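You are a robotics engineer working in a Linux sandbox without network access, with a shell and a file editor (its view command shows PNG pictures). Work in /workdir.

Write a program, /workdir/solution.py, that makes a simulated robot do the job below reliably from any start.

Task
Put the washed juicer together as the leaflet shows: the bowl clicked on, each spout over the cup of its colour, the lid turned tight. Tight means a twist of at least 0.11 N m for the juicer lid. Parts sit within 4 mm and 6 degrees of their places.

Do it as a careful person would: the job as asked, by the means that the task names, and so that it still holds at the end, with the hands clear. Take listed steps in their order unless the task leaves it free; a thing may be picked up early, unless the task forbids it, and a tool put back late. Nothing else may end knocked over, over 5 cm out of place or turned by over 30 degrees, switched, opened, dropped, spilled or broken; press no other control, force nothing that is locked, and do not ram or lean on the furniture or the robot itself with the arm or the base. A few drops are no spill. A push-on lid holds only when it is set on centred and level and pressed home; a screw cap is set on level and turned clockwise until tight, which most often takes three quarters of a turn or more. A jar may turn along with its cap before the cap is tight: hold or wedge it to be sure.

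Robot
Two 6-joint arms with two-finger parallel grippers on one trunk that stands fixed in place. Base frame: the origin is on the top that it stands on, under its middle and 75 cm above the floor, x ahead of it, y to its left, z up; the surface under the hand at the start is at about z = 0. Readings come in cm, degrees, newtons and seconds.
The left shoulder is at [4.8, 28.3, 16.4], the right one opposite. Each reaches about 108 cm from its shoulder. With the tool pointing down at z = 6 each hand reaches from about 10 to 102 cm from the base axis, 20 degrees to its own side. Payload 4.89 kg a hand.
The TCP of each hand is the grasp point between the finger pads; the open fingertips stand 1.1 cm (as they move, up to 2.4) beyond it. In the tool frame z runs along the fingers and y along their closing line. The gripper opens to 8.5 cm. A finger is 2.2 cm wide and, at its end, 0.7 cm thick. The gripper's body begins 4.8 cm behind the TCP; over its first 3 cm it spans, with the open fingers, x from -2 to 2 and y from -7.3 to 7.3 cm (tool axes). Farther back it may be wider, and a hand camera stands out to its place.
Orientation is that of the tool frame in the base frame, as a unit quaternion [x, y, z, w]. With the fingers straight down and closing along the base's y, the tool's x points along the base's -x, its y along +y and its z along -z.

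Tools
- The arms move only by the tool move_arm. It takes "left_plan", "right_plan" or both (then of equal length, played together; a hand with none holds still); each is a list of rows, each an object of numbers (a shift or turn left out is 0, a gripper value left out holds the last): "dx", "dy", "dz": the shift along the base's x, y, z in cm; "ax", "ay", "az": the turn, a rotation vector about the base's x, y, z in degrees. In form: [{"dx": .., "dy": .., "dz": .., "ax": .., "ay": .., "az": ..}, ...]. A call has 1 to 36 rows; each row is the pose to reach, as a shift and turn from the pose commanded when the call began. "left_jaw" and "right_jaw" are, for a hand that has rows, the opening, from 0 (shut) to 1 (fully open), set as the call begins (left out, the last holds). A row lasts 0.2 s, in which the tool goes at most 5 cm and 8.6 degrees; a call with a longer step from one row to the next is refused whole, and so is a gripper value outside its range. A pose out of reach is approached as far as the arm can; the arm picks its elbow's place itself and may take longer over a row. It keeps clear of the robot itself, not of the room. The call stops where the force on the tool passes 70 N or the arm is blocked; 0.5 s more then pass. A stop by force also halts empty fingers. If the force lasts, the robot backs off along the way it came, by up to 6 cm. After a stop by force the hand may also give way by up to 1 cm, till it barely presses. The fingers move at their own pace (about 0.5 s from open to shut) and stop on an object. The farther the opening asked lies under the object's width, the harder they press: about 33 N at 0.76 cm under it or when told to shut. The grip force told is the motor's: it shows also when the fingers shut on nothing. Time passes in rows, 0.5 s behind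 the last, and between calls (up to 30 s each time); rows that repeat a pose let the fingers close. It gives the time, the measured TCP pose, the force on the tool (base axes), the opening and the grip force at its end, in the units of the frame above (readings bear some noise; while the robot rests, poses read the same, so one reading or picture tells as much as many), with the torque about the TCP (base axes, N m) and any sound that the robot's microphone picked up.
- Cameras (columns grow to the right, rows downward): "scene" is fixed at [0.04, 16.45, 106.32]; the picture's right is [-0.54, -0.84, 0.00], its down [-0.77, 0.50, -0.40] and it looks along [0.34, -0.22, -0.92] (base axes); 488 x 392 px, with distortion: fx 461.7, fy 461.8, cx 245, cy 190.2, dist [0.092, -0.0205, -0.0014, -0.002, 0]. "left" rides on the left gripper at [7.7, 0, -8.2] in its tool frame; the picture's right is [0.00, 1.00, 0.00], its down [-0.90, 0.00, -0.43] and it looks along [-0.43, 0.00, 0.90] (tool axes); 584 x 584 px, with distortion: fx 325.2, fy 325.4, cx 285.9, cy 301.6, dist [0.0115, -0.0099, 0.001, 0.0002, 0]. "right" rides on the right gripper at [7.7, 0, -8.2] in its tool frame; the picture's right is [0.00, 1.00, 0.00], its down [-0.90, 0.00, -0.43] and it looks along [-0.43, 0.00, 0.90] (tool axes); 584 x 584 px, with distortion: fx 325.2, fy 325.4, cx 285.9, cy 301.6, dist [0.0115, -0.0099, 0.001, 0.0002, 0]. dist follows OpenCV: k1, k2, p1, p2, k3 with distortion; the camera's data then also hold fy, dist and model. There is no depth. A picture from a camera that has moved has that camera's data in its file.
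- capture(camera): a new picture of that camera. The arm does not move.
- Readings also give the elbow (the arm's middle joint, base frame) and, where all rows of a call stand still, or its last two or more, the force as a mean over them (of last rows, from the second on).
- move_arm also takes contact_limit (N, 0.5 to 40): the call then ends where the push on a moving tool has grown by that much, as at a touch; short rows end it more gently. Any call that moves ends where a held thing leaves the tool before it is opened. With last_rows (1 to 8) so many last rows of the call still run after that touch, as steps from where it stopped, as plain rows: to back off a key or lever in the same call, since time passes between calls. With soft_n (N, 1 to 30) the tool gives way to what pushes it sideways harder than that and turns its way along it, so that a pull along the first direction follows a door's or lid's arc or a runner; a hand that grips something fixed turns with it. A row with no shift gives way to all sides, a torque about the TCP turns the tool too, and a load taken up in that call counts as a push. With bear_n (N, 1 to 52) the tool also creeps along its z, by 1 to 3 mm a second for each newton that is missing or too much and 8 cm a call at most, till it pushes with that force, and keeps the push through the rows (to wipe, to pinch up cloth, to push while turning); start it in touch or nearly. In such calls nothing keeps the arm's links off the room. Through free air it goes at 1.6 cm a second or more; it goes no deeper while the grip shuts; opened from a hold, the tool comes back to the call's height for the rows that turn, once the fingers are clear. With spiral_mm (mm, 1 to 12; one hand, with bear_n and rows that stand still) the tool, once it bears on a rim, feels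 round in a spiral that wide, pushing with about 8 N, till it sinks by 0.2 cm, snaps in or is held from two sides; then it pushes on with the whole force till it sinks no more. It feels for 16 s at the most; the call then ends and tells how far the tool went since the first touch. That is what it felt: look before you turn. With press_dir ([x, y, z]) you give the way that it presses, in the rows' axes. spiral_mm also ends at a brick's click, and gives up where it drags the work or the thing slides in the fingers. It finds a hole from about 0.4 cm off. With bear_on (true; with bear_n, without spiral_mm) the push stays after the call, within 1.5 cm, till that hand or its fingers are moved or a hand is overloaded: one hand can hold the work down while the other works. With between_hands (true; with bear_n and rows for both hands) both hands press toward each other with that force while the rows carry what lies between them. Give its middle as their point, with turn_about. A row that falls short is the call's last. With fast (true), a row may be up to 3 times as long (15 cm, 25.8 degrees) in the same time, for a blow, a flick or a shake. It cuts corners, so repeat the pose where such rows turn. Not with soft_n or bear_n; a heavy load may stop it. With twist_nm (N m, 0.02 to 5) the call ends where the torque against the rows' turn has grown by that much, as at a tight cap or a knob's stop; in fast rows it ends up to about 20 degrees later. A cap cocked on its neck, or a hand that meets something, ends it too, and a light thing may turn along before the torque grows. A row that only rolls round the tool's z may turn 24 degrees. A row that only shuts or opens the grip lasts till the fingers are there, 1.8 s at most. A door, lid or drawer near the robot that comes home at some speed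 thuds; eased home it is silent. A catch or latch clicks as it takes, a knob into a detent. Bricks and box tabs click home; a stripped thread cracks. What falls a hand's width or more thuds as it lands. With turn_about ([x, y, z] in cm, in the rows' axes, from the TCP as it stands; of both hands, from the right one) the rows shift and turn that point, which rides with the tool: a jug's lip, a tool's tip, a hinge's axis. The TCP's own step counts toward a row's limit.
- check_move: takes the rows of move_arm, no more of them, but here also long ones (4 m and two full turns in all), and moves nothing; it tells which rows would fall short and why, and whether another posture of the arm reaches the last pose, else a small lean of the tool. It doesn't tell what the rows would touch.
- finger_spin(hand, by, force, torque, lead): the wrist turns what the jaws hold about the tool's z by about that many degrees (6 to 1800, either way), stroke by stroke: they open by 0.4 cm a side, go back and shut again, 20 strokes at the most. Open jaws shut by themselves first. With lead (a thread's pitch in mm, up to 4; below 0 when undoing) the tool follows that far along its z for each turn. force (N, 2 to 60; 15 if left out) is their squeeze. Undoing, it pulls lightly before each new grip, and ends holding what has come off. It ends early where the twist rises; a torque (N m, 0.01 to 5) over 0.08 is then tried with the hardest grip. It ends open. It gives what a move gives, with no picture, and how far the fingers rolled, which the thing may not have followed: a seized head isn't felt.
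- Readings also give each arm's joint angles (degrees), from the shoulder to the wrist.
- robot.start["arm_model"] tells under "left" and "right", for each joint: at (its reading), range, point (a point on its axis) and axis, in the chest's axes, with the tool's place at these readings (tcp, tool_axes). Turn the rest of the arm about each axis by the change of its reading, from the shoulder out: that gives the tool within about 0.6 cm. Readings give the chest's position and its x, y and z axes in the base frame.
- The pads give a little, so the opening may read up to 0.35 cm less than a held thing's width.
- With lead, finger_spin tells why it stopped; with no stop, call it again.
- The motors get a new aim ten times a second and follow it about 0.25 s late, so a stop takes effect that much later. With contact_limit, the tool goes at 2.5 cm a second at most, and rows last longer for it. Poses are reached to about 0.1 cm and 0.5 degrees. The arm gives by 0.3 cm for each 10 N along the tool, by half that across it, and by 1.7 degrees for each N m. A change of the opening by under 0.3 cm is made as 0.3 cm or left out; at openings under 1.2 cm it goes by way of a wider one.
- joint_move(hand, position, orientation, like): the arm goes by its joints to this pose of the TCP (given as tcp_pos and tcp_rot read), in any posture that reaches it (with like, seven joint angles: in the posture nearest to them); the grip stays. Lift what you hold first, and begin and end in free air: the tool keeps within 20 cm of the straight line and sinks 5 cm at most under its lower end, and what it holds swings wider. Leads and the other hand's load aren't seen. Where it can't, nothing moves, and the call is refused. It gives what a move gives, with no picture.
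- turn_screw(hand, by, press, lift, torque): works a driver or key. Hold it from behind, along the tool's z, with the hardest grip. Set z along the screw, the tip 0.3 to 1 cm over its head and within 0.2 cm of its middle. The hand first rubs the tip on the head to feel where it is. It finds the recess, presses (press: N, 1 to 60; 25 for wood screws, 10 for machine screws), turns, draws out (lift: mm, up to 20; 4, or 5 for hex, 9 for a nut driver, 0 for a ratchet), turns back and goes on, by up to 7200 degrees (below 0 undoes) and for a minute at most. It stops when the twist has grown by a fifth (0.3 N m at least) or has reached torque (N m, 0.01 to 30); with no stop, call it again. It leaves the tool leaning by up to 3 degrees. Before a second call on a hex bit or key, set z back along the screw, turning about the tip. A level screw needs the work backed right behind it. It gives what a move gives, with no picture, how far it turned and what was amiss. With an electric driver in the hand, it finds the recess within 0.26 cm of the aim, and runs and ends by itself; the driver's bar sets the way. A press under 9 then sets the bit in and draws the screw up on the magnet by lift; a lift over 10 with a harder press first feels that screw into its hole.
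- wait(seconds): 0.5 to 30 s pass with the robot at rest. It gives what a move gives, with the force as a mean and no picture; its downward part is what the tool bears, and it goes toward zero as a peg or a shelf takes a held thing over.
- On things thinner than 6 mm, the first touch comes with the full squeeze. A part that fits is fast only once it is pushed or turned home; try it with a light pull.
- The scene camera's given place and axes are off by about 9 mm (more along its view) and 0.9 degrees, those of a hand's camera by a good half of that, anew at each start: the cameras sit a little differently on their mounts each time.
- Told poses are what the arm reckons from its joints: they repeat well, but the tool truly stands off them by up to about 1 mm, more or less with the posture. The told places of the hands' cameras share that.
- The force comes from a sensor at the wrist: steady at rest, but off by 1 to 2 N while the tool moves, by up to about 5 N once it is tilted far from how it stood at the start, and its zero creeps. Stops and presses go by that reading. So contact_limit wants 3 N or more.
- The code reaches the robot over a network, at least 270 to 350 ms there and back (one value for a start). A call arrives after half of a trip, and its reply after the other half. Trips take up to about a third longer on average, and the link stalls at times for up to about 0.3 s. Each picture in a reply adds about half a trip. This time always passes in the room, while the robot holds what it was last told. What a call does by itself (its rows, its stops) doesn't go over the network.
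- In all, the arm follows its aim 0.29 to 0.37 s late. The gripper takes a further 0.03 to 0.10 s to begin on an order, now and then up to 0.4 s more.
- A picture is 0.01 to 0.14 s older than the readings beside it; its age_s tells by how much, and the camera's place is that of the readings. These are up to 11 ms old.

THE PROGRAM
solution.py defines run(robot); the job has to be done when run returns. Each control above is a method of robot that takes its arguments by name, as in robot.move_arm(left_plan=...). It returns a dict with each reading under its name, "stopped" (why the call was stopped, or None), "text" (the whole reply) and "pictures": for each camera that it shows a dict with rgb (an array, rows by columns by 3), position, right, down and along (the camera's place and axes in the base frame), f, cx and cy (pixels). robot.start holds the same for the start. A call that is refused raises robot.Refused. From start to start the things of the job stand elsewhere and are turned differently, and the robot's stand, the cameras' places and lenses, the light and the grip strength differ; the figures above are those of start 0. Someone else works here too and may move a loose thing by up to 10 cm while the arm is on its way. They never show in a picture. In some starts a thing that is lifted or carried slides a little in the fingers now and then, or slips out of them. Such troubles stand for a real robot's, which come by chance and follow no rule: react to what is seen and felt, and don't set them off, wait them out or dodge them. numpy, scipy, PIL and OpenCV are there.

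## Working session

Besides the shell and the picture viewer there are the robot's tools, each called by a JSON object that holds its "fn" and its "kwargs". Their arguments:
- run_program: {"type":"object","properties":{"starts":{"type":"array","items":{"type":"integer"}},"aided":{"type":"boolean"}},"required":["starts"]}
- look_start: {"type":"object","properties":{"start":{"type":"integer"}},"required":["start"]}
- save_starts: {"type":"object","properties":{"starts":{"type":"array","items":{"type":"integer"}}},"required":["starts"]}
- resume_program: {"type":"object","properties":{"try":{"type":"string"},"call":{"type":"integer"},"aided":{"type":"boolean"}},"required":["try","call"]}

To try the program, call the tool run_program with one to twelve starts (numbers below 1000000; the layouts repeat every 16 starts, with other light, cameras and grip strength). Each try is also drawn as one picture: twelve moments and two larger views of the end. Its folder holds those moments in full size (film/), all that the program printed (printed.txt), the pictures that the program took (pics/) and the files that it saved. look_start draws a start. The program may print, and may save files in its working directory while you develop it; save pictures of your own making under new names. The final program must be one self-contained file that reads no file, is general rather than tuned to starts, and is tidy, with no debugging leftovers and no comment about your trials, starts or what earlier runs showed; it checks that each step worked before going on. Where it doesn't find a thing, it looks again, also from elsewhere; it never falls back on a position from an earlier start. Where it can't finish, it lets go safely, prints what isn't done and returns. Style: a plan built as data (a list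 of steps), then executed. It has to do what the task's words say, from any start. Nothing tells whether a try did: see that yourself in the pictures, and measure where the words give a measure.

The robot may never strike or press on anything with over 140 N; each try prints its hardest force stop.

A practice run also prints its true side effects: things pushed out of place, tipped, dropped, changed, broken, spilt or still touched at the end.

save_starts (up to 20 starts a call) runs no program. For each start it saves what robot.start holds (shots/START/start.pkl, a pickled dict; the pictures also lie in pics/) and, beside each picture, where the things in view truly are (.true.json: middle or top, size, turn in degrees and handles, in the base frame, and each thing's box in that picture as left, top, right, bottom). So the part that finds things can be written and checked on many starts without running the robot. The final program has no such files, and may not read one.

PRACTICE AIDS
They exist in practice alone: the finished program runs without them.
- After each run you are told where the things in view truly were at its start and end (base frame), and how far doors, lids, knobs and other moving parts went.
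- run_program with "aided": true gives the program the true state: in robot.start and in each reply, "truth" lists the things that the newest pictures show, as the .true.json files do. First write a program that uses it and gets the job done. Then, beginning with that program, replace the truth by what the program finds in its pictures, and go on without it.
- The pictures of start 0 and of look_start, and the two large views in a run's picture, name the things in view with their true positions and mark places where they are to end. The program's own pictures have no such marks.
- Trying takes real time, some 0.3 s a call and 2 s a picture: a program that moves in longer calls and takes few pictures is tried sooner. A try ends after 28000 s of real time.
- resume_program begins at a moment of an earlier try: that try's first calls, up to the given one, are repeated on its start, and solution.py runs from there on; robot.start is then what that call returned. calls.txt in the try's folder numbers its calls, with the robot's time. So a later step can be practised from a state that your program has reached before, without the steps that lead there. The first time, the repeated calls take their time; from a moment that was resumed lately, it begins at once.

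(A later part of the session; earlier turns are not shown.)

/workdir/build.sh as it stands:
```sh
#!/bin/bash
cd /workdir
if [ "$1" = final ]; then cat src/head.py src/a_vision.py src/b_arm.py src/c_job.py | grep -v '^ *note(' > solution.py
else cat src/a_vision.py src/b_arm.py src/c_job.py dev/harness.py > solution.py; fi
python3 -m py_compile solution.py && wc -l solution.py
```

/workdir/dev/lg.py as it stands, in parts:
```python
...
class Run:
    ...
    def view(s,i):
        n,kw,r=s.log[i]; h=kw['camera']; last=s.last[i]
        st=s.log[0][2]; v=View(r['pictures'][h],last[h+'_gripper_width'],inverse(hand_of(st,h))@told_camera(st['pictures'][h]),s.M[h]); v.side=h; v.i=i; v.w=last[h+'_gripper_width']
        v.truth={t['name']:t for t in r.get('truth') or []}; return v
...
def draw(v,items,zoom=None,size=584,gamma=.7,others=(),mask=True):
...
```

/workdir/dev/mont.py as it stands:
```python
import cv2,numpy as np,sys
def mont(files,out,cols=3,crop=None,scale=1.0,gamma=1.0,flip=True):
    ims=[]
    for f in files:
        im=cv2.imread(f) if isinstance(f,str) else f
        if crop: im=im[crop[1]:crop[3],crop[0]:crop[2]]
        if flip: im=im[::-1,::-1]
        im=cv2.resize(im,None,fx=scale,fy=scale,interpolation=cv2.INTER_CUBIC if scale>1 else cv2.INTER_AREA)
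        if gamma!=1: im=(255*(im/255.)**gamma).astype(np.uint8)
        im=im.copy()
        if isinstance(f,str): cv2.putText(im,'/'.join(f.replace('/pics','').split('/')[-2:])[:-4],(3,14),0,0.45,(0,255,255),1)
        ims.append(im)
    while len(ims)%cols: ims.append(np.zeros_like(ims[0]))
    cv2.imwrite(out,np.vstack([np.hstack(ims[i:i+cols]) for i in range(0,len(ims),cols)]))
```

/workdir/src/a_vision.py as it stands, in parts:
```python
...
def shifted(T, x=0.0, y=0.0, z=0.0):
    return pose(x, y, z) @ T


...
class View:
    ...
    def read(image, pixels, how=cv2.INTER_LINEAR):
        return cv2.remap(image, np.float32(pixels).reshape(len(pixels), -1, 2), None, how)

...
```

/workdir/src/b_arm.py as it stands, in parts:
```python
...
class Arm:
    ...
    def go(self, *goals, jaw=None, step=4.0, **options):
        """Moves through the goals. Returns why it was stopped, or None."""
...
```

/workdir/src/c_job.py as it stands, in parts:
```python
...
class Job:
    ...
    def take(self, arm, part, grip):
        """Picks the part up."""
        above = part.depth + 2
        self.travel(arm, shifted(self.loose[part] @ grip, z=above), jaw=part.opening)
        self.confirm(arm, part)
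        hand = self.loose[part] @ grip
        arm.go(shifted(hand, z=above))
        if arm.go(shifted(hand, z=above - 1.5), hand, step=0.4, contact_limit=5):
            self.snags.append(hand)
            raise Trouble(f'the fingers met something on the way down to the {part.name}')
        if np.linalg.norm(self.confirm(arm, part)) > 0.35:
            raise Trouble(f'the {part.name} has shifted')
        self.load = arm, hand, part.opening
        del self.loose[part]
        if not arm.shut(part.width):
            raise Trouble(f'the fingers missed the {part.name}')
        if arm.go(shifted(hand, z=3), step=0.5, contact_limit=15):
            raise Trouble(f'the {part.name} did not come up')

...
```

```bash
cd /workdir; for s in 20 38 23; do echo == $s; grep -h -e '# turn' -e 'lowered lid' -e 'lowered pusher' -e heard runs/018_start$s/trace.txt | sed 's/.*heard/heard/' | sed 's/  */ /g; s/# turn//' | tr '\n' ';' | cut -c1-1100; echo; done; f=runs/018_start38/trace.txt; n=$(grep -n 'stopped on its way' $f | cut -d: -f1); sed -n "$((n-10)),$((n+12))p" $f | cut -c1-260; f=runs/018_start23/trace.txt; n=$(grep -n 'did not come up' $f | cut -d: -f1); sed -n "$((n-6)),$((n+12))p" $f | cut -c1-260
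```

```text
== 20
heard: snap; # lowered lid True -0.04 [-0.1 -0.02] 4.44;  [-1.2 -0.8 4.1 0.07 -0.04 -0.02];  [-1.6 -0.5 6.9 -0.04 -0.11 0.02];  [-0.6 0.2 4.5 -0.09 -0.07 0.02];  [ 3. -2.7 4.1 -0.04 0. 0.03];  [-0.8 -4.8 5. 0.09 -0.04 0.03];  [ 1.8 -0.5 7.2 0.01 0.04 0.03];  [-1.8 -4.7 6.3 0. -0.04 0.02];  [-1.3 -0.8 4.4 -0.02 0.01 0.02];  [-2.1 -1.5 6.7 0.06 -0.02 0.08];  [ 0.2 0.3 2.2 -0.08 0.12 -0.19];  [-1.1 -0.7 5.5 -0.07 0.01 0.2 ];  [-0.6 -0.6 6.9 -0.06 0.1 0.2 ];  [-1. -0.9 6.6 -0.05 0. 0.58]; # lowered pusher True 0.04 [ 0.01 -0.03] 2.52;

== 38
heard: snap; # lowered lid True -0.0 [ 0.02 -0.06] 4.48;  [-1.4 -0.9 5.3 -0.06 0.05 0. ];  [ 2.2 -1.3 5.1 -0.09 0.17 0.02];  [-1.1 -0.7 4.6 -0.07 0.08 0.03];  [-1.8 -0.5 5.1 -0.09 -0.07 0.04];  [-1. -0.2 4.4 -0.11 0.05 0.03];  [-1.1 -1. 4.3 -0.03 0.05 0.04];  [-1.1 -0.6 5.4 -0.06 0.03 0.02];  [-0.1 2.9 5.3 -0.06 -0.01 0.03];  [ 1.3 -1.1 4.7 -0.08 0.01 0.1 ];  [0.1 1.9 6.2 0.01 0.08 0.09];  [ 1.1 -1.9 5.3 -0.04 0.01 0.13];  [0.4 1.9 4.9 0.02 0.07 0.16];  [-1.3 -1. 4.8 -0.02 0.01 0.18];  [ 1.8 -1.4 5.2 -0.07 0.07 0.21];  [ 0.7 2.4 5.2 -0.04 0.09 0.2 ];  [-0.8 -0.5 5.4 -0.12 0.05 0.3 ];  [-0.2 1.4 4.5 -0.02 -0.01 0.67]; # lowered pusher True 0.17 [ 0.02 -0. ] 2.51;

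== 23
heard: snap; # lowered lid True 0.05 [-0.04 -0.03] 4.49;  [-1.6 -0.7 5.5 -0.12 0.05 0. ];  [-1.7 -0.7 6.1 -0.09 -0.03 0.02];  [-0.3 -0.8 3.6 0. 0.05 0.02];  [ 2.1 1.5 6. -0.03 0.06 0.03];  [ 0.8 -4.1 5.8 -0.02 -0.04 0.03];  [-1. -0.1 4.3 -0.08 -0.05 0.03];  [-0.3 -0.7 4.3 -0.02 0.04 0.03];  [-0.1 -0.8 4. -0.03 0.04 0.03];  [ 0. 0.4 2. -0.02 0.02 -0.05];  [ 0.2 0.2 4.9 -0.09 0.08 0.11];  [-0.2 -0.1 4.7 -0.04 0.04 0.13];  [ 0.6 -0.4 4.5 -0.02 0.14 0.16];  [-0.1 -0.9 6.5 -0.03 0.08 0.18];  [-0.3 -0.7 4.6 0.01 -0.02 0.2 ];  [ 0. -0.9 6. 0.01 0.09 0.21];  [-0.4 -1.5 6.7 0.08 0.02 0.35]; # lowered pusher True 0.05 [0.02 0.04] 2.51;

137 capture 
   # confirm strainer basket 0.71 [ 20.31 -27.36   0.42   0.     0.     0.  ] [-0.05  0.  ]
138 t=266.2 r p=[21.64, -22.83, 12.11] yaw=-15.2 F=[-0.6, -0.4, 1.1] T=[0.06, -0.08, 0.02] w=2.24 {} 
139 t=268.7 r p=[21.56, -22.8, 9.15] yaw=-15.2 F=[-0.6, 0.2, 1.0] T=[-0.04, -0.06, 0.03] w=2.24 {'contact_limit': 5} 
140 capture 
   # confirm strainer basket 0.68 [ 20.31 -27.34   0.42   0.     0.     0.  ] [-0.    0.02]
141 t=271.2 r p=[21.55, -22.79, 9.17] yaw=-15.2 F=[0.5, 0.1, 1.0] T=[-0.04, 0.05, 0.03] w=0.46 {'right_jaw': 0.0} 
   # shut 0.46
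142 t=273.5 r p=[21.47, -22.8, 12.22] yaw=-15.2 F=[-0.3, -0.8, -1.2] T=[0.14, -0.04, 0.01] w=0.42 {'contact_limit': 15} 
143 t=275.0 r p=[21.44, -22.84, 25.85] yaw=-15.2 F=[-0.3, -0.5, 0.6] T=[0.05, -0.03, 0.02] w=0.0 {} stopped in row 4 (right hand): the held thing left the tool; the commanded pose is now the measured one
## Trouble: the right hand was stopped on its way.
144 t=277.0 r p=[21.45, -22.85, 25.81] yaw=-15.2 F=[-0.7, -0.8, -0.1] T=[0.1, -0.07, 0.02] w=2.2 {'right_jaw': 0.26} 
145 t=279.6 r p=[33.03, -41.07, 36.05] yaw=-0.3 F=[-0.8, -0.8, 0.7] T=[0.1, -0.08, 0.01] w=2.2 {} 
146 t=282.5 l p=[41.05, 12.25, 31.48] yaw=0.2 F=[0.6, 0.2, -0.4] T=[-0.05, 0.09, 0.0] w=2.2 {} 
147 capture 
148 t=285.9 l p=[33.0, 40.98, 36.02] yaw=-0.3 F=[0.6, 0.4, -0.3] T=[-0.04, 0.08, 0.01] w=2.2 {} 
149 t=288.6 r p=[30.95, -15.77, 32.98] yaw=0.1 F=[0.0, 0.3, 0.4] T=[-0.04, 0.01, 0.02] w=2.2 {} 
150 capture 
151 t=291.0 r p=[36.04, -22.84, 33.04] yaw=0.1 F=[-0.2, -0.6, 0.1] T=[0.06, -0.02, 0.03] w=2.2 {} 
152 capture 
153 t=293.4 r p=[30.98, -29.9, 32.97] yaw=0.1 F=[-0.3, -0.2, 0.3] T=[0.03, -0.02, 0.01] w=2.2 {} 
154 capture 
   # hits [('hopper', 0.82, [22.4, 46.2, 0.5]), ('pusher', 0.69, [18.2, 31.4, 0.5]), ('lid', 0.63, [38.0, -14.8, 0.4]), ('auger', 0.61, [27.2, 29.9, 0.6]), ('strainer basket', 0.61, [22.4, -19.0, 0.4]), ('lid', 0.61, [38.0, -14.8, 0.7])]
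   # confirm auger 0.66 [32.3  24.99  0.41  0.    0.    0.  ] [-0.01  0.01]
159 t=294.9 l p=[32.36, 24.95, 8.41] yaw=-0.0 F=[1.2, -0.1, 0.3] T=[0.01, 0.19, 0.0] w=2.21 {'left_jaw': 0.26} 
160 t=296.8 l p=[32.36, 24.95, 8.4] yaw=-0.0 F=[1.0, -0.4, 0.2] T=[0.03, 0.16, -0.01] w=1.82 {'left_jaw': 0.2} 
161 t=298.7 l p=[32.36, 24.95, 8.41] yaw=-0.0 F=[1.1, -0.1, 0.6] T=[0.0, 0.17, -0.01] w=1.82 {'left_jaw': 0.0} 
   # shut 1.82
162 t=300.6 l p=[32.31, 24.94, 10.97] yaw=0.0 F=[0.7, 0.0, -0.5] T=[0.02, 0.13, -0.02] w=0.0 {'contact_limit': 15} stopped in row 7 (left hand): the held thing left the tool; the commanded pose is now the measured one
## Trouble: the auger did not come up.
163 t=302.5 l p=[32.31, 24.94, 10.96] yaw=0.0 F=[0.8, -0.1, -0.6] T=[0.02, 0.16, -0.02] w=3.8 {'left_jaw': 0.45} 
164 t=305.6 l p=[36.73, 3.61, 32.72] yaw=0.1 F=[1.5, 0.9, 0.2] T=[-0.11, 0.24, -0.03] w=3.8 {} 
165 capture 
166 t=308.2 l p=[35.24, 17.9, 33.0] yaw=0.1 F=[0.2, -0.2, 0.2] T=[0.02, 0.07, -0.03] w=3.8 {} 
167 capture 
168 t=310.7 l p=[40.36, 24.98, 32.96] yaw=0.1 F=[0.6, -0.4, 0.2] T=[0.07, 0.09, -0.03] w=3.8 {} 
169 capture 
170 t=313.2 l p=[35.3, 31.89, 33.06] yaw=-0.5 F=[0.5, -1.3, 0.7] T=[0.18, 0.08, -0.04] w=3.8 {} 
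171 capture 
   # hits [('hopper', 0.79, [25.8, 39.3, 0.4]), ('lid', 0.78, [43.1, -19.8, 0.5]), ('pusher', 0.62, [23.3, 26.5, 0.4]), ('auger', 0.57, [32.3, 25.0, 0.4]), ('hopper', 0.78, [25.8, 39.3, 0.4]), ('pusher', 0.63, [23.3, 26.5, 0.4])]
172 check_move every row is in reach
173 check_move every row is in reach
```

```bash
cd /workdir/dev; python3 - <<'E'
from lg import *
for d,name,a,b in (('018_start38','strainer basket',136,175),('018_start38','pusher',0,400),('018_start23','auger',155,180)):
  r=Run(d); last=None; print(d,name)
  for i,(n,kw,x) in enumerate(r.log):
    if isinstance(x,dict) and a<=i<=b:
        t=[t for t in x.get('truth') or [] if t['name']==name]
        if t:
            s=str((t[0]['centre'],t[0]['yaw'],t[0]['tilt']))
            if s!=last: print(' ',i,n,s)
            last=s
r=Run('018_start38')
print([ (round(p['dz'],1)) for p in r.log[143][1]['right_plan']])
cv2.imwrite('../pics/a.png',np.hstack([draw(r.view(i),[],mask=False) for i in (140,150)]))
E
ls ../runs/018_start38/film
```

```text
018_start38 strainer basket
  136 move_arm ([20.4, -27.4, 4.1], -90.0, 0)
  141 move_arm ([20.4, -27.3, 4.1], -90.0, 0)
  142 move_arm ([20.2, -27.3, 7.0], -93.0, 0)
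  143 move_arm ([22.6, -19.0, 4.2], -76.0, 2)
  144 move_arm ([22.4, -19.0, 4.1], -70.0, 0)
  162 move_arm ([22.3, -19.0, 4.1], -71.0, 0)
  163 move_arm ([22.3, -18.9, 7.0], -70.0, 0)
  164 move_arm ([44.3, 12.1, 21.7], -73.0, 1)
  166 move_arm ([38.1, 12.3, 20.3], -73.0, 0)
  167 capture ([38.1, 12.2, 20.3], -73.0, 0)
  168 move_arm ([38.2, 12.3, 20.4], -74.0, 1)
  169 move_arm ([38.3, 12.4, 15.3], -73.0, 1)
  170 move_arm ([38.3, 12.3, 13.8], -73.0, 1)
  171 move_arm ([38.3, 12.3, 13.1], -73.0, 0)
018_start38 pusher
  0 start ([18.3, 31.4, 4.4], -90.0, 0)
  263 capture ([25.2, 31.0, 4.4], -85.0, 0)
  284 move_arm ([25.2, 31.0, 7.4], -85.0, 1)
  285 move_arm ([44.3, 12.1, 30.7], -73.0, 0)
  287 move_arm ([38.2, 12.4, 29.2], -72.0, 1)
  288 capture ([38.3, 12.4, 29.2], -72.0, 1)
  289 move_arm ([38.2, 12.3, 29.2], -73.0, 1)
  290 move_arm ([38.3, 12.3, 24.1], -73.0, 0)
  291 move_arm ([38.3, 12.3, 22.0], -72.0, 1)
  292 move_arm ([38.3, 12.3, 21.4], -73.0, 1)
  293 move_arm ([38.3, 12.3, 21.4], -73.0, 0)
018_start23 auger
  155 capture ([32.3, 24.9, 4.1], -90.0, 0)
  180 move_arm ([32.3, 25.0, 4.1], -90.0, 0)
[3.6, 7.3, 10.9, 14.6, 14.6, 14.6, 14.6, 14.6, 14.6, 14.6, 14.6, 14.6, 14.6, 14.6, 14.6, 14.6, 14.6]
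00_0s.png
01_29s.png
02_64s.png
03_88s.png
04_118s.png
05_151s.png
06_191s.png
07_241s.png
08_301s.png
09_358s.png
10_450s.png
11_545s.png
```

View /workdir/pics/a.png

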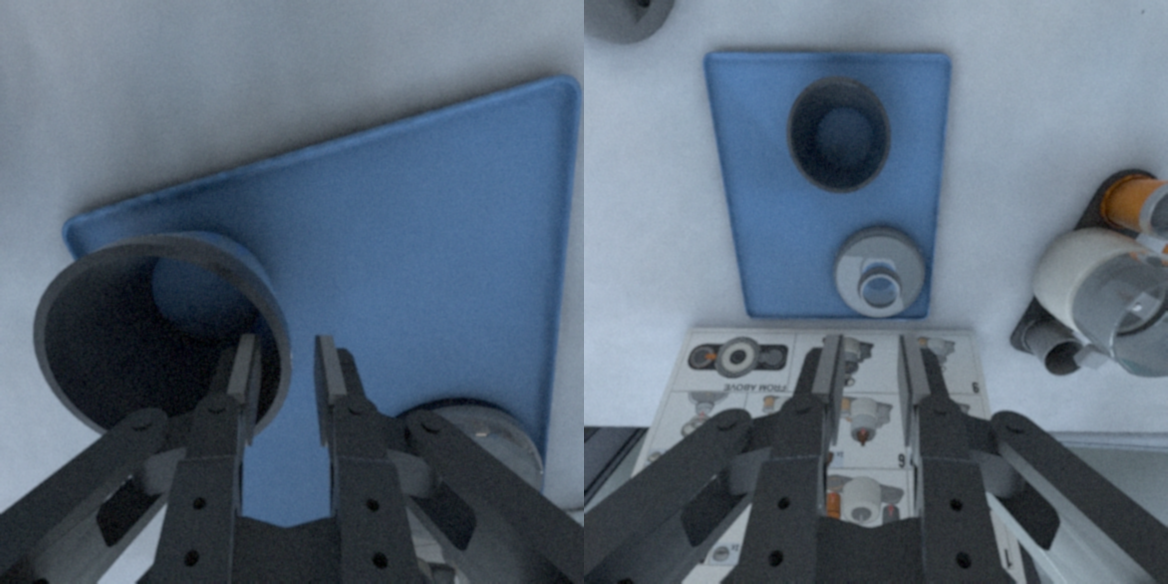

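```bash
cd /workdir; python3 - <<'E'
def sub(s,a,b):
    assert s.count(a)==1,(s.count(a),a); return s.replace(a,b)
p='src/c_job.py'; s=open(p).read()
s=sub(s,'''        """Picks the part up."""''','''        """Picks the part up, and lifts it gently until it is clear of its neighbours."""''')
s=sub(s,"if arm.go(shifted(hand, z=3), step=0.5, contact_limit=15):","if arm.go(shifted(hand, z=8), step=0.5, contact_limit=15):")
open(p,'w').write(s)
E
./build.sh
```

```text
1143 solution.py
```

{"fn": "run_program", "kwargs": {"starts": [32,33,34,35,36,37,39,40,41,42,43,44], "aided": true}}

```text
start 32: the program ran to its end; ended at 618 s after 311 calls; force stops 0; side effects: none; picture: runs/019_start32/film.png
truly, at the start (base frame, cm): juicer base middle [33.4, -3.9, 5.5], turned 9.0 degrees; juice cup middle [26.4, -24.6, 3.4], turned 61.0 degrees; pulp cup middle [45.8, -39.1, 3.4], turned -90.0 degrees; juice sieve middle [36.6, -37.6, 1.4], turned -90.0 degrees; hopper middle [30.3, 32.1, 2.1], turned -15.0 degrees; strainer basket middle [24.3, -38.7, 4.1], turned 40.0 degrees; auger middle [32.4, 20.7, 4.1], turned -93.0 degrees; pusher middle [23.4, 22.5, 4.4], turned -93.0 degrees; juicing bowl middle [43.7, 27.6, 4.2], turned -93.0 degrees; juicer lid middle [43.1, -24.8, 4.2], turned -90.0 degrees; square bowl middle [54.1, 52.7, 17.1], turned -78.0 degrees; wire rack middle [59.2, 59.9, 8.6], turned -90.0 degrees; square bowl middle [63.1, 65.4, 17.1], turned -81.0 degrees; square bowl middle [53.6, 65.7, 17.2], turned -96.0 degrees; juicer leaflet middle [61.8, -29.7, 13.3], turned -90.0 degrees; square bowl middle [62.8, 35.2, 2.2], turned -113.0 degrees
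truly, at the end (base frame, cm): juicer base middle [33.4, -3.9, 5.5], turned 9.0 degrees; juice cup middle [43.1, -2.3, 3.7], turned 55.0 degrees; pulp cup middle [23.8, -5.5, 3.7], turned -95.0 degrees; juice sieve middle [43.1, -2.3, 6.8], turned -96.0 degrees; hopper middle [33.4, -4.0, 22.5], turned -21.0 degrees; pusher middle [33.4, -4.0, 21.4], turned -98.0 degrees; juicing bowl middle [33.4, -4.1, 11.8], turned -121.0 degrees; juicer lid middle [33.5, -4.0, 18.5], turned 61.0 degrees; blue tray middle [34.8, -30.6, 0.6], turned -90.0 degrees; teal tray middle [35.2, 28.0, 0.6], turned -93.0 degrees; wire rack middle [59.2, 59.9, 8.6], turned -90.0 degrees; juicer leaflet middle [61.8, -29.7, 13.3], turned -90.0 degrees
Trouble: the lid is not tight yet.
Not done: the bowl has come unclicked.

start 33: the program ran to its end; ended at 518 s after 257 calls; force stops 0; side effects: none; picture: runs/019_start33/film.png
truly, at the start (base frame, cm): juicer base middle [38.1, 1.5, 5.5], turned -161.0 degrees; juice cup middle [31.2, -25.1, 3.4], turned 98.0 degrees; pulp cup middle [45.8, -39.1, 3.4], turned -90.0 degrees; juice sieve middle [36.0, -39.7, 1.4], turned 135.0 degrees; hopper middle [23.0, 32.9, 2.1], turned 70.0 degrees; strainer basket middle [25.4, -37.4, 4.1], turned -90.0 degrees; auger middle [32.3, 19.9, 4.1], turned -90.0 degrees; pusher middle [23.3, 21.4, 4.4], turned -90.0 degrees; juicing bowl middle [45.3, 30.6, 4.2], turned 75.0 degrees; juicer lid middle [43.1, -24.8, 4.2], turned -90.0 degrees; square bowl middle [54.0, 52.4, 17.1], turned -80.0 degrees; juicer leaflet middle [61.6, -32.2, 13.3], turned -91.0 degrees; square bowl middle [53.9, 65.4, 17.2], turned -98.0 degrees; wire rack middle [59.3, 59.4, 8.6],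 turned -92.0 degrees; square bowl middle [63.5, 35.0, 2.2], turned -72.0 degrees; square bowl middle [63.4, 64.8, 17.1], turned -83.0 degrees
truly, at the end (base frame, cm): juicer base middle [38.1, 1.5, 5.5], turned -161.0 degrees; juice cup middle [28.9, -1.5, 3.7], turned 101.0 degrees; pulp cup middle [47.4, 4.8, 3.7], turned -86.0 degrees; juice sieve middle [28.9, -1.5, 6.8], turned 139.0 degrees; hopper middle [38.1, 1.5, 22.5], turned 29.0 degrees; pusher middle [38.1, 1.6, 21.4], turned -86.0 degrees; juicing bowl middle [38.1, 1.5, 11.8], turned -161.0 degrees; juicer lid middle [38.1, 1.5, 18.5], turned -176.0 degrees; square bowl middle [54.0, 52.4, 17.1], turned -80.0 degrees; blue tray middle [34.8, -30.6, 0.6], turned -90.0 degrees; teal tray middle [34.8, 27.4, 0.6], turned -90.0 degrees; wire rack middle [59.3, 59.4, 8.6], turned -92.0 degrees; juicer leaflet middle [61.6, -32.2, 13.3], turned -91.0 degrees
The juicer is put together.

start 34: the program ran to its end; ended at 566 s after 308 calls; force stops 0; side effects: none; picture: runs/019_start34/film.png
truly, at the start (base frame, cm): juicer base middle [25.1, 4.1, 5.5], turned -34.0 degrees; juice cup middle [25.9, -19.2, 3.4], turned 21.0 degrees; pulp cup middle [40.5, -31.3, 3.4], turned 88.0 degrees; juice sieve middle [31.6, -32.6, 1.4], turned -90.0 degrees; hopper middle [26.2, 37.4, 2.1], turned 69.0 degrees; auger middle [27.9, 25.0, 4.1], turned -91.0 degrees; pusher middle [18.9, 26.6, 4.4], turned -91.0 degrees; juicing bowl middle [39.0, 32.3, 4.2], turned -91.0 degrees; juicer lid middle [38.1, -19.8, 4.2], turned -90.0 degrees; square bowl middle [50.0, 57.1, 17.1], turned -78.0 degrees; wire rack middle [55.0, 64.4, 8.6], turned -90.0 degrees; square bowl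 middle [49.5, 70.1, 17.2], turned -96.0 degrees; square bowl middle [59.0, 69.8, 17.1], turned -81.0 degrees; square bowl middle [58.3, 40.8, 2.2], turned -88.0 degrees; juicer leaflet middle [56.8, -26.6, 13.3], turned -90.0 degrees; teal tray middle [30.5, 32.5, 0.6], turned -91.0 degrees
truly, at the end (base frame, cm): juicer base middle [25.1, 4.1, 5.5], turned -34.0 degrees; juice cup middle [33.2, -1.4, 3.7], turned 1.0 degrees; pulp cup middle [17.0, 9.7, 3.7], turned 68.0 degrees; juice sieve middle [33.2, -1.4, 6.8], turned -94.0 degrees; hopper middle [25.1, 4.1, 22.5], turned 33.0 degrees; pusher middle [25.1, 4.2, 21.4], turned -65.0 degrees; juicing bowl middle [25.2, 4.1, 11.8], turned -35.0 degrees; juicer lid middle [25.1, 4.1, 18.5], turned -169.0 degrees; square bowl middle [50.0, 57.1, 17.1], turned -78.0 degrees; teal tray middle [30.5, 32.5, 0.6], turned -91.0 degrees; juicer leaflet middle [56.8, -26.6, 13.3], turned -90.0 degrees; blue tray middle [29.8, -25.6, 0.6], turned -90.0 degrees; wire rack middle [55.0, 64.4, 8.6], turned -90.0 degrees; square bowl middle [58.3, 40.8, 2.2], turned -88.0 degrees; square bowl middle [59.0, 69.8, 17.1], turned -81.0 degrees
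Trouble: the pusher is not where it was.
Trouble: the pusher is not home.
The juicer is put together.

start 35: the program ran to its end; ended at 560 s after 286 calls; force stops 0; side effects: none; picture: runs/019_start35/film.png
truly, at the start (base frame, cm): juicer base middle [39.5, -0.7, 5.5], turned -180.0 degrees; juice cup middle [29.6, -22.4, 3.4], turned 51.0 degrees; pulp cup middle [45.4, -39.5, 3.4], turned -92.0 degrees; juice sieve middle [36.3, -37.7, 1.4], turned -92.0 degrees; hopper middle [22.2, 35.2, 2.1], turned -82.0 degrees; auger middle [31.7, 20.3, 4.1], turned -91.0 degrees; pusher middle [22.8, 22.0, 4.4], turned -91.0 degrees; juicing bowl middle [42.9, 27.6, 4.2], turned -91.0 degrees; juicer lid middle [43.2, -25.1, 4.2], turned -92.0 degrees; square bowl middle [52.8, 53.1, 17.1], turned -81.0 degrees; juicer leaflet middle [61.8, -31.6, 13.3], turned -90.0 degrees; wire rack middle [58.3, 60.0, 8.6], turned -93.0 degrees; square bowl middle [61.2, 31.5, 2.2], turned -100.0 degrees; square bowl middle [62.6, 65.2, 17.1], turned -85.0 degrees; square bowl middle [53.1, 66.2, 17.2], turned -99.0 degrees; teal tray middle [34.4, 27.8, 0.6], turned -91.0 degrees
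truly, at the end (base frame, cm): juicer base middle [39.5, -0.7, 5.5], turned -180.0 degrees; juice cup middle [29.7, -0.6, 3.7], turned 50.0 degrees; pulp cup middle [49.3, -0.7, 3.7], turned -92.0 degrees; juice sieve middle [29.8, -0.6, 6.8], turned -92.0 degrees; hopper middle [39.5, -0.6, 22.5], turned -84.0 degrees; pusher middle [39.5, -0.6, 21.4], turned -91.0 degrees; juicing bowl middle [39.4, -0.7, 11.8], turned -180.0 degrees; juicer lid middle [39.5, -0.7, 18.5], turned -166.0 degrees; square bowl middle [52.8, 53.1, 17.1], turned -81.0 degrees; blue tray middle [34.7, -30.6, 0.6], turned -92.0 degrees; teal tray middle [34.4, 27.8, 0.6], turned -91.0 degrees; wire rack middle [58.3, 60.0, 8.6], turned -93.0 degrees; juicer leaflet middle [61.8, -31.6, 13.3], turned -90.0 degrees; square bowl middle [62.6, 65.2, 17.1], turned -85.0 degrees
Trouble: the strainer basket did not come up.
The juicer is put together.

start 36: the program ran to its end; ended at 520 s after 257 calls; force stops 0; side effects: none; picture: runs/019_start36/film.png
truly, at the start (base frame, cm): juicer base middle [42.5, -2.9, 5.5], turned -11.0 degrees; juice cup middle [31.6, -25.2, 3.4], turned 79.0 degrees; pulp cup middle [45.1, -44.1, 3.4], turned -92.0 degrees; juice sieve middle [36.4, -41.3, 1.4], turned -26.0 degrees; hopper middle [27.1, 32.0, 2.1], turned -113.0 degrees; strainer basket middle [24.8, -41.8, 4.1], turned -92.0 degrees; auger middle [32.3, 14.9, 4.1], turned -90.0 degrees; pusher middle [23.3, 16.4, 4.4], turned -90.0 degrees; juicing bowl middle [43.3, 22.4, 4.2], turned -90.0 degrees; juicer lid middle [42.8, -29.7, 4.2], turned -92.0 degrees; square bowl middle [53.3, 46.7, 17.1], turned -79.0 degrees; wire rack middle [58.6, 53.8, 8.6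], turned -91.0 degrees; square bowl middle [53.1, 59.7, 17.2], turned -97.0 degrees; square bowl middle [62.6, 59.2, 17.1], turned -83.0 degrees; juicer leaflet middle [61.8, -36.6, 13.3], turned -90.0 degrees; square bowl middle [62.1, 26.3, 2.2], turned -108.0 degrees
truly, at the end (base frame, cm): juicer base middle [42.5, -2.9, 5.5], turned -11.0 degrees; juice cup middle [52.2, -4.7, 3.7], turned 83.0 degrees; pulp cup middle [33.0, -1.1, 3.7], turned -87.0 degrees; juice sieve middle [52.2, -4.7, 6.8], turned -21.0 degrees; hopper middle [42.5, -2.8, 22.5], turned -108.0 degrees; pusher middle [42.6, -2.8, 21.4], turned -86.0 degrees; juicing bowl middle [42.6, -2.9, 11.8], turned -10.0 degrees; juicer lid middle [42.5, -2.9, 18.5], turned 178.0 degrees; square bowl middle [53.3, 46.7, 17.1], turned -79.0 degrees; square bowl middle [53.1, 59.7, 17.2], turned -97.0 degrees; blue tray middle [34.4, -35.3, 0.6], turned -92.0 degrees; wire rack middle [58.6, 53.8, 8.6], turned -91.0 degrees; square bowl middle [62.6, 59.2, 17.1], turned -83.0 degrees; juicer leaflet middle [61.8, -36.6, 13.3], turned -90.0 degrees; teal tray middle [34.8, 22.4, 0.6], turned -90.0 degrees
The juicer is put together.

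start 37: the program ran to its end; ended at 1112 s after 567 calls; force stops 0; side effects: none; picture: runs/019_start37/film.png
truly, at the start (base frame, cm): juicer base middle [27.7, 8.9, 5.5], turned 177.0 degrees; juice cup middle [19.3, -3.7, 3.0], turned 175.0 degrees; pulp cup middle [41.4, -26.8, 3.4], turned -116.0 degrees; juice sieve middle [31.6, -27.6, 1.4], turned -90.0 degrees; hopper middle [24.7, 44.3, 2.1], turned 1.0 degrees; strainer basket middle [20.4, -27.4, 4.1], turned -90.0 degrees; auger middle [27.3, 29.9, 4.1], turned -90.0 degrees; pusher middle [18.3, 31.4, 4.4], turned -90.0 degrees; juicing bowl middle [38.3, 37.3, 4.2], turned -90.0 degrees; juicer lid middle [38.1, -14.8, 4.2], turned -90.0 degrees; juicer leaflet middle [56.6, -22.3, 13.3], turned -90.0 degrees; teal tray middle [29.8, 37.4, 0.6], turned -90.0 degrees; blue tray middle [29.8, -20.6, 0.6], turned -90.0 degrees; square bowl middle [47.6, 61.9, 17.1], turned -79.0 degrees
truly, at the end (base frame, cm): juicer base middle [27.7, 8.9, 5.5], turned 176.0 degrees; juice cup middle [17.9, 9.6, 3.7], turned 171.0 degrees; pulp cup middle [37.5, 8.2, 3.7], turned -120.0 degrees; juice sieve middle [17.9, 9.6, 6.8], turned -95.0 degrees; hopper middle [24.7, 44.3, 2.1], turned 1.0 degrees; strainer basket middle [27.7, 8.9, 13.2], turned 86.0 degrees; auger middle [27.8, 8.9, 13.2], turned 72.0 degrees; pusher middle [18.3, 31.4, 4.4], turned -90.0 degrees; juicing bowl middle [27.8, 8.9, 11.9], turned -18.0 degrees; juicer lid middle [27.7, 8.9, 18.6], turned -3.0 degrees; teal tray middle [29.8, 37.4, 0.6], turned -90.0 degrees; juicer leaflet middle [56.6, -22.3, 13.3], turned -90.0 degrees; blue tray middle [29.8, -20.6, 0.6], turned -90.0 degrees; wire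 rack middle [52.8, 69.0, 8.6], turned -91.0 degrees; square bowl middle [57.4, 39.4, 2.2], turned -114.0 degrees
Trouble: the lid is not tight yet.
Trouble: the lid is not tight yet.
Trouble: the lid is not tight yet.
Trouble: the lid is not tight yet.
Trouble: the lid is not tight yet.
Not done: set the lid on the bowl and turn it tight; set the hopper on the lid; set the pusher in the chute.

start 39: the program ran to its end; ended at 782 s after 409 calls; force stops 0; side effects: none; picture: runs/019_start39/film.png
truly, at the start (base frame, cm): juicer base middle [33.7, 3.5, 5.5], turned -159.0 degrees; juice cup middle [29.9, -18.6, 3.4], turned -53.0 degrees; pulp cup middle [45.8, -34.1, 3.4], turned -90.0 degrees; juice sieve middle [36.6, -32.6, 1.4], turned -90.0 degrees; hopper middle [25.8, 39.2, 2.1], turned -90.0 degrees; strainer basket middle [25.4, -32.4, 4.1], turned -90.0 degrees; auger middle [32.3, 24.9, 4.1], turned -90.0 degrees; pusher middle [23.3, 26.4, 4.4], turned -90.0 degrees; juicing bowl middle [43.3, 32.3, 4.2], turned -90.0 degrees; juicer lid middle [43.1, -19.8, 4.2], turned -90.0 degrees; square bowl middle [52.8, 58.4, 17.1], turned -79.0 degrees; wire rack middle [58.0, 65.5, 8.6], turned -91.0 degrees; square bowl middle [52.5, 71.4, 17.2], turned -97.0 degrees; square bowl middle [62.0, 70.9, 17.1], turned -82.0 degrees; square bowl middle [63.9, 40.2, 2.2], turned -109.0 degrees; teal tray middle [34.8, 32.4, 0.6], turned -90.0 degrees
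truly, at the end (base frame, cm): juicer base middle [33.7, 3.5, 5.5], turned -159.0 degrees; juice cup middle [24.5, 0.2, 3.7], turned -47.0 degrees; pulp cup middle [42.7, 7.2, 3.7], turned -84.0 degrees; juice sieve middle [24.5, 0.2, 6.8], turned -99.0 degrees; hopper middle [33.7, 3.6, 22.5], turned -129.0 degrees; pusher middle [33.6, 3.6, 21.4], turned -84.0 degrees; juicing bowl middle [33.7, 3.5, 11.8], turned -159.0 degrees; juicer lid middle [33.7, 3.5, 18.5], turned -174.0 degrees; teal tray middle [34.8, 32.4, 0.6], turned -90.0 degrees; blue tray middle [34.8, -25.6, 0.6], turned -90.0 degrees; juicer leaflet middle [61.5, -30.0, 13.3], turned -90.0 degrees; wire rack middle [58.0, 65.5, 8.6], turned -91.0 degrees
Trouble: the sieve is not home.
Trouble: the sieve is not home.
Trouble: the sieve is not home.
Trouble: the sieve is not home.
The juicer is put together.

start 40: the program ran to its end; ended at 510 s after 257 calls; force stops 0; side effects: none; picture: runs/019_start40/film.png
truly, at the start (base frame, cm): juicer base middle [39.5, -6.2, 5.5], turned -93.0 degrees; juice cup middle [28.5, -30.3, 3.4], turned 126.0 degrees; pulp cup middle [45.8, -44.1, 3.4], turned -90.0 degrees; juice sieve middle [36.6, -42.6, 1.4], turned -90.0 degrees; hopper middle [30.0, 32.1, 2.1], turned -67.0 degrees; strainer basket middle [25.4, -42.4, 4.1], turned -90.0 degrees; auger middle [32.3, 14.9, 4.1], turned -90.0 degrees; pusher middle [23.3, 16.4, 4.4], turned -90.0 degrees; juicing bowl middle [45.4, 22.3, 4.2], turned 100.0 degrees; juicer lid middle [43.1, -29.8, 4.2], turned -90.0 degrees; square bowl middle [53.6, 47.2, 17.1], turned -75.0 degrees; juicer leaflet middle [61.8, -36.6, 13.3], turned -90.0 degrees; square bowl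 middle [62.7, 28.2, 2.2], turned -129.0 degrees; teal tray middle [34.8, 22.4, 0.6], turned -90.0 degrees; wire rack middle [58.3, 54.7, 8.6], turned -87.0 degrees; square bowl middle [52.5, 60.2, 17.2], turned -93.0 degrees
truly, at the end (base frame, cm): juicer base middle [39.5, -6.2, 5.5], turned -93.0 degrees; juice cup middle [38.8, -15.9, 3.7], turned -162.0 degrees; pulp cup middle [40.0, 3.8, 3.7], turned -18.0 degrees; juice sieve middle [38.8, -15.9, 6.8], turned -33.0 degrees; hopper middle [39.4, -6.1, 22.5], turned -77.0 degrees; pusher middle [39.5, -6.2, 21.4], turned -93.0 degrees; juicing bowl middle [39.5, -6.2, 11.8], turned -94.0 degrees; juicer lid middle [39.5, -6.2, 18.5], turned -168.0 degrees; square bowl middle [53.6, 47.2, 17.1], turned -75.0 degrees; square bowl middle [52.5, 60.2, 17.2], turned -93.0 degrees; blue tray middle [34.8, -35.6, 0.6], turned -90.0 degrees; wire rack middle [58.3, 54.7, 8.6], turned -87.0 degrees; square bowl middle [62.0, 60.3, 17.1], turned -78.0 degrees; juicer leaflet middle [61.8, -36.6, 13.3], turned -90.0 degrees; teal tray middle [34.8, 22.4, 0.6], turned -90.0 degrees
The juicer is put together.

start 41: the program ran to its end; ended at 508 s after 258 calls; force stops 0; side effects: none; picture: runs/019_start41/film.png
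truly, at the start (base frame, cm): juicer base middle [38.3, 3.3, 5.5], turned 90.0 degrees; juice cup middle [31.2, -18.1, 3.4], turned 95.0 degrees; pulp cup middle [47.1, -32.1, 3.4], turned 86.0 degrees; juice sieve middle [36.4, -32.4, 1.4], turned -91.0 degrees; hopper middle [25.7, 38.7, 2.1], turned -85.0 degrees; strainer basket middle [23.9, -28.3, 4.1], turned -80.0 degrees; auger middle [33.3, 25.0, 4.1], turned -85.0 degrees; pusher middle [24.2, 25.7, 4.4], turned -85.0 degrees; juicing bowl middle [46.3, 39.4, 4.2], turned 3.0 degrees; juicer lid middle [43.2, -19.8, 4.2], turned -91.0 degrees; square bowl middle [54.6, 58.2, 17.1], turned -78.0 degrees; juicer leaflet middle [61.8, -26.6, 13.3], turned -90.0 degrees; wire rack middle [59.6, 65.4, 8.6], turned -90.0 degrees; square bowl middle [63.7, 40.3, 2.2], turned -84.0 degrees; square bowl middle [54.1, 71.2, 17.2], turned -96.0 degrees; square bowl middle [63.6, 70.9, 17.1], turned -81.0 degrees
truly, at the end (base frame, cm): juicer base middle [38.2, 3.3, 5.5], turned 90.0 degrees; juice cup middle [38.4, 13.2, 3.7], turned 169.0 degrees; pulp cup middle [38.2, -6.4, 3.7], turned 160.0 degrees; juice sieve middle [38.4, 13.2, 6.8], turned -32.0 degrees; hopper middle [38.3, 3.2, 22.5], turned -131.0 degrees; pusher middle [38.3, 3.3, 21.4], turned -86.0 degrees; juicing bowl middle [38.2, 3.3, 11.8], turned 90.0 degrees; juicer lid middle [38.2, 3.3, 18.5], turned -167.0 degrees; square bowl middle [54.6, 58.2, 17.1], turned -78.0 degrees; teal tray middle [35.2, 32.7, 0.6], turned -85.0 degrees; blue tray middle [34.7, -25.4, 0.6], turned -91.0 degrees; juicer leaflet middle [61.8, -26.6, 13.3], turned -90.0 degrees; wire rack middle [59.6, 65.4, 8.6], turned -90.0 degrees
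The juicer is put together.

start 42: the program ran to its end; ended at 546 s after 279 calls; force stops 0; side effects: none; picture: runs/019_start42/film.png
truly, at the start (base frame, cm): juicer base middle [32.0, 14.0, 5.5], turned -10.0 degrees; juice cup middle [27.9, -12.6, 3.4], turned 112.0 degrees; pulp cup middle [45.7, -30.3, 3.4], turned -90.0 degrees; juice sieve middle [36.5, -28.8, 1.4], turned -90.0 degrees; hopper middle [22.7, 42.3, 2.1], turned 115.0 degrees; strainer basket middle [25.3, -28.7, 4.1], turned -90.0 degrees; auger middle [32.3, 29.9, 4.1], turned -90.0 degrees; pusher middle [23.3, 31.4, 4.4], turned -90.0 degrees; juicing bowl middle [43.3, 37.4, 4.2], turned -90.0 degrees; juicer lid middle [42.9, -16.0, 4.2], turned -90.0 degrees; square bowl middle [54.5, 62.0, 17.1], turned -78.0 degrees; square bowl middle [54.0, 75.1, 17.2], turned -96.0 degrees; wire rack middle [59.5, 69.3, 8.6], turned -90.0 degrees; square bowl middle [63.5, 74.7, 17.1], turned -81.0 degrees; blue tray middle [34.7, -21.8, 0.6], turned -90.0 degrees; teal tray middle [34.8, 37.4, 0.6], turned -90.0 degrees
truly, at the end (base frame, cm): juicer base middle [32.0, 14.0, 5.5], turned -10.0 degrees; juice cup middle [41.6, 12.3, 3.7], turned 116.0 degrees; pulp cup middle [22.4, 15.8, 3.7], turned -86.0 degrees; juice sieve middle [41.6, 12.3, 6.8], turned -86.0 degrees; hopper middle [32.0, 14.1, 22.5], turned 115.0 degrees; pusher middle [32.0, 14.1, 21.4], turned -85.0 degrees; juicing bowl middle [32.0, 14.0, 11.8], turned -11.0 degrees; juicer lid middle [32.0, 14.0, 18.5], turned -175.0 degrees; square bowl middle [54.5, 62.0, 17.1], turned -78.0 degrees; teal tray middle [34.8, 37.4, 0.6], turned -90.0 degrees; blue tray middle [34.7,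 -21.8, 0.6], turned -90.0 degrees; juicer leaflet middle [61.9, -23.5, 13.3], turned -90.0 degrees; square bowl middle [54.0, 75.1, 17.2], turned -96.0 degrees
Trouble: the sieve is not where it was.
The juicer is put together.

start 43: the program ran to its end; ended at 493 s after 256 calls; force stops 0; side effects: none; picture: runs/019_start43/film.png
truly, at the start (base frame, cm): juicer base middle [35.2, -5.9, 5.5], turned -20.0 degrees; juice cup middle [31.4, -26.9, 3.4], turned 33.0 degrees; pulp cup middle [45.8, -44.1, 3.4], turned -90.0 degrees; juice sieve middle [36.6, -42.6, 1.4], turned -90.0 degrees; hopper middle [30.0, 28.2, 2.1], turned 46.0 degrees; strainer basket middle [24.7, -38.6, 4.1], turned -1.0 degrees; auger middle [31.4, 15.5, 4.1], turned -94.0 degrees; pusher middle [22.5, 17.6, 4.4], turned -94.0 degrees; juicing bowl middle [43.5, 23.4, 4.2], turned 90.0 degrees; juicer lid middle [43.1, -29.8, 4.2], turned -90.0 degrees; square bowl middle [47.4, 48.3, 17.1], turned -78.0 degrees; square bowl middle [61.9, 26.6, 2.2], turned -100.0 degrees; wire rack middle [52.5, 55.5, 8.6], turned -90.0 degrees; juicer leaflet middle [61.8, -36.6, 13.3], turned -90.0 degrees; teal tray middle [34.4, 22.8, 0.6], turned -94.0 degrees; blue tray middle [34.8, -35.6, 0.6], turned -90.0 degrees
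truly, at the end (base frame, cm): juicer base middle [35.2, -5.9, 5.5], turned -20.0 degrees; juice cup middle [44.4, -9.3, 3.7], turned 27.0 degrees; pulp cup middle [26.0, -2.4, 3.7], turned -96.0 degrees; juice sieve middle [44.4, -9.2, 6.8], turned -96.0 degrees; hopper middle [35.2, -5.9, 22.5], turned 39.0 degrees; pusher middle [35.2, -5.8, 21.4], turned -99.0 degrees; juicing bowl middle [35.2, -5.9, 11.8], turned -20.0 degrees; juicer lid middle [35.2, -5.9, 18.5], turned -171.0 degrees; square bowl middle [47.4, 48.3, 17.1], turned -78.0 degrees; wire rack middle [52.5, 55.5, 8.6], turned -90.0 degrees; blue tray middle [34.8, -35.6, 0.6], turned -90.0 degrees; juicer leaflet middle [61.8, -36.6, 13.3], turned -90.0 degrees; teal tray middle [34.4, 22.8, 0.6], turned -94.0 degrees
The juicer is put together.

start 44: the program ran to its end; ended at 551 s after 291 calls; force stops 0; side effects: none; picture: runs/019_start44/film.png
truly, at the start (base frame, cm): juicer base middle [31.2, 7.7, 5.5], turned -5.0 degrees; juice cup middle [19.2, -20.1, 3.4], turned 137.0 degrees; pulp cup middle [40.5, -34.0, 3.4], turned -90.0 degrees; juice sieve middle [31.3, -32.4, 1.4], turned -90.0 degrees; hopper middle [25.2, 40.7, 2.1], turned -67.0 degrees; strainer basket middle [18.4, -30.9, 4.1], turned 87.0 degrees; auger middle [27.3, 24.9, 4.1], turned -90.0 degrees; pusher middle [18.3, 26.4, 4.4], turned -90.0 degrees; juicing bowl middle [38.3, 32.3, 4.2], turned -90.0 degrees; juicer lid middle [36.3, -20.3, 4.2], turned -90.0 degrees; square bowl middle [48.9, 56.8, 17.1], turned -80.0 degrees; square bowl middle [58.3, 69.2, 17.1], turned -83.0 degrees; square bowl middle [48.8, 69.8, 17.2], turned -98.0 degrees; wire rack middle [54.2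, 63.8, 8.6], turned -92.0 degrees; square bowl middle [58.8, 39.3, 2.2], turned -71.0 degrees; juicer leaflet middle [56.8, -26.6, 13.3], turned -90.0 degrees
truly, at the end (base frame, cm): juicer base middle [31.2, 7.7, 5.5], turned -5.0 degrees; pulp cup middle [21.4, 8.5, 3.7], turned -96.0 degrees; juice sieve middle [40.9, 6.8, 6.8], turned -96.0 degrees; hopper middle [31.2, 7.8, 22.5], turned -134.0 degrees; pusher middle [31.1, 7.6, 21.4], turned -141.0 degrees; juicing bowl middle [31.2, 7.7, 11.8], turned -6.0 degrees; juicer lid middle [31.2, 7.7, 18.5], turned -168.0 degrees; teal tray middle [29.8, 32.4, 0.6], turned -90.0 degrees; square bowl middle [48.8, 69.8, 17.2], turned -98.0 degrees; juicer leaflet middle [56.8, -26.6, 13.3], turned -90.0 degrees; blue tray middle [29.5, -25.4, 0.6], turned -90.0 degrees; wire rack middle [54.2, 63.8, 8.6], turned -92.0 degrees; square bowl middle [58.8, 39.3, 2.2], turned -71.0 degrees
Trouble: the lid did not come up.
The juicer is put together.
```

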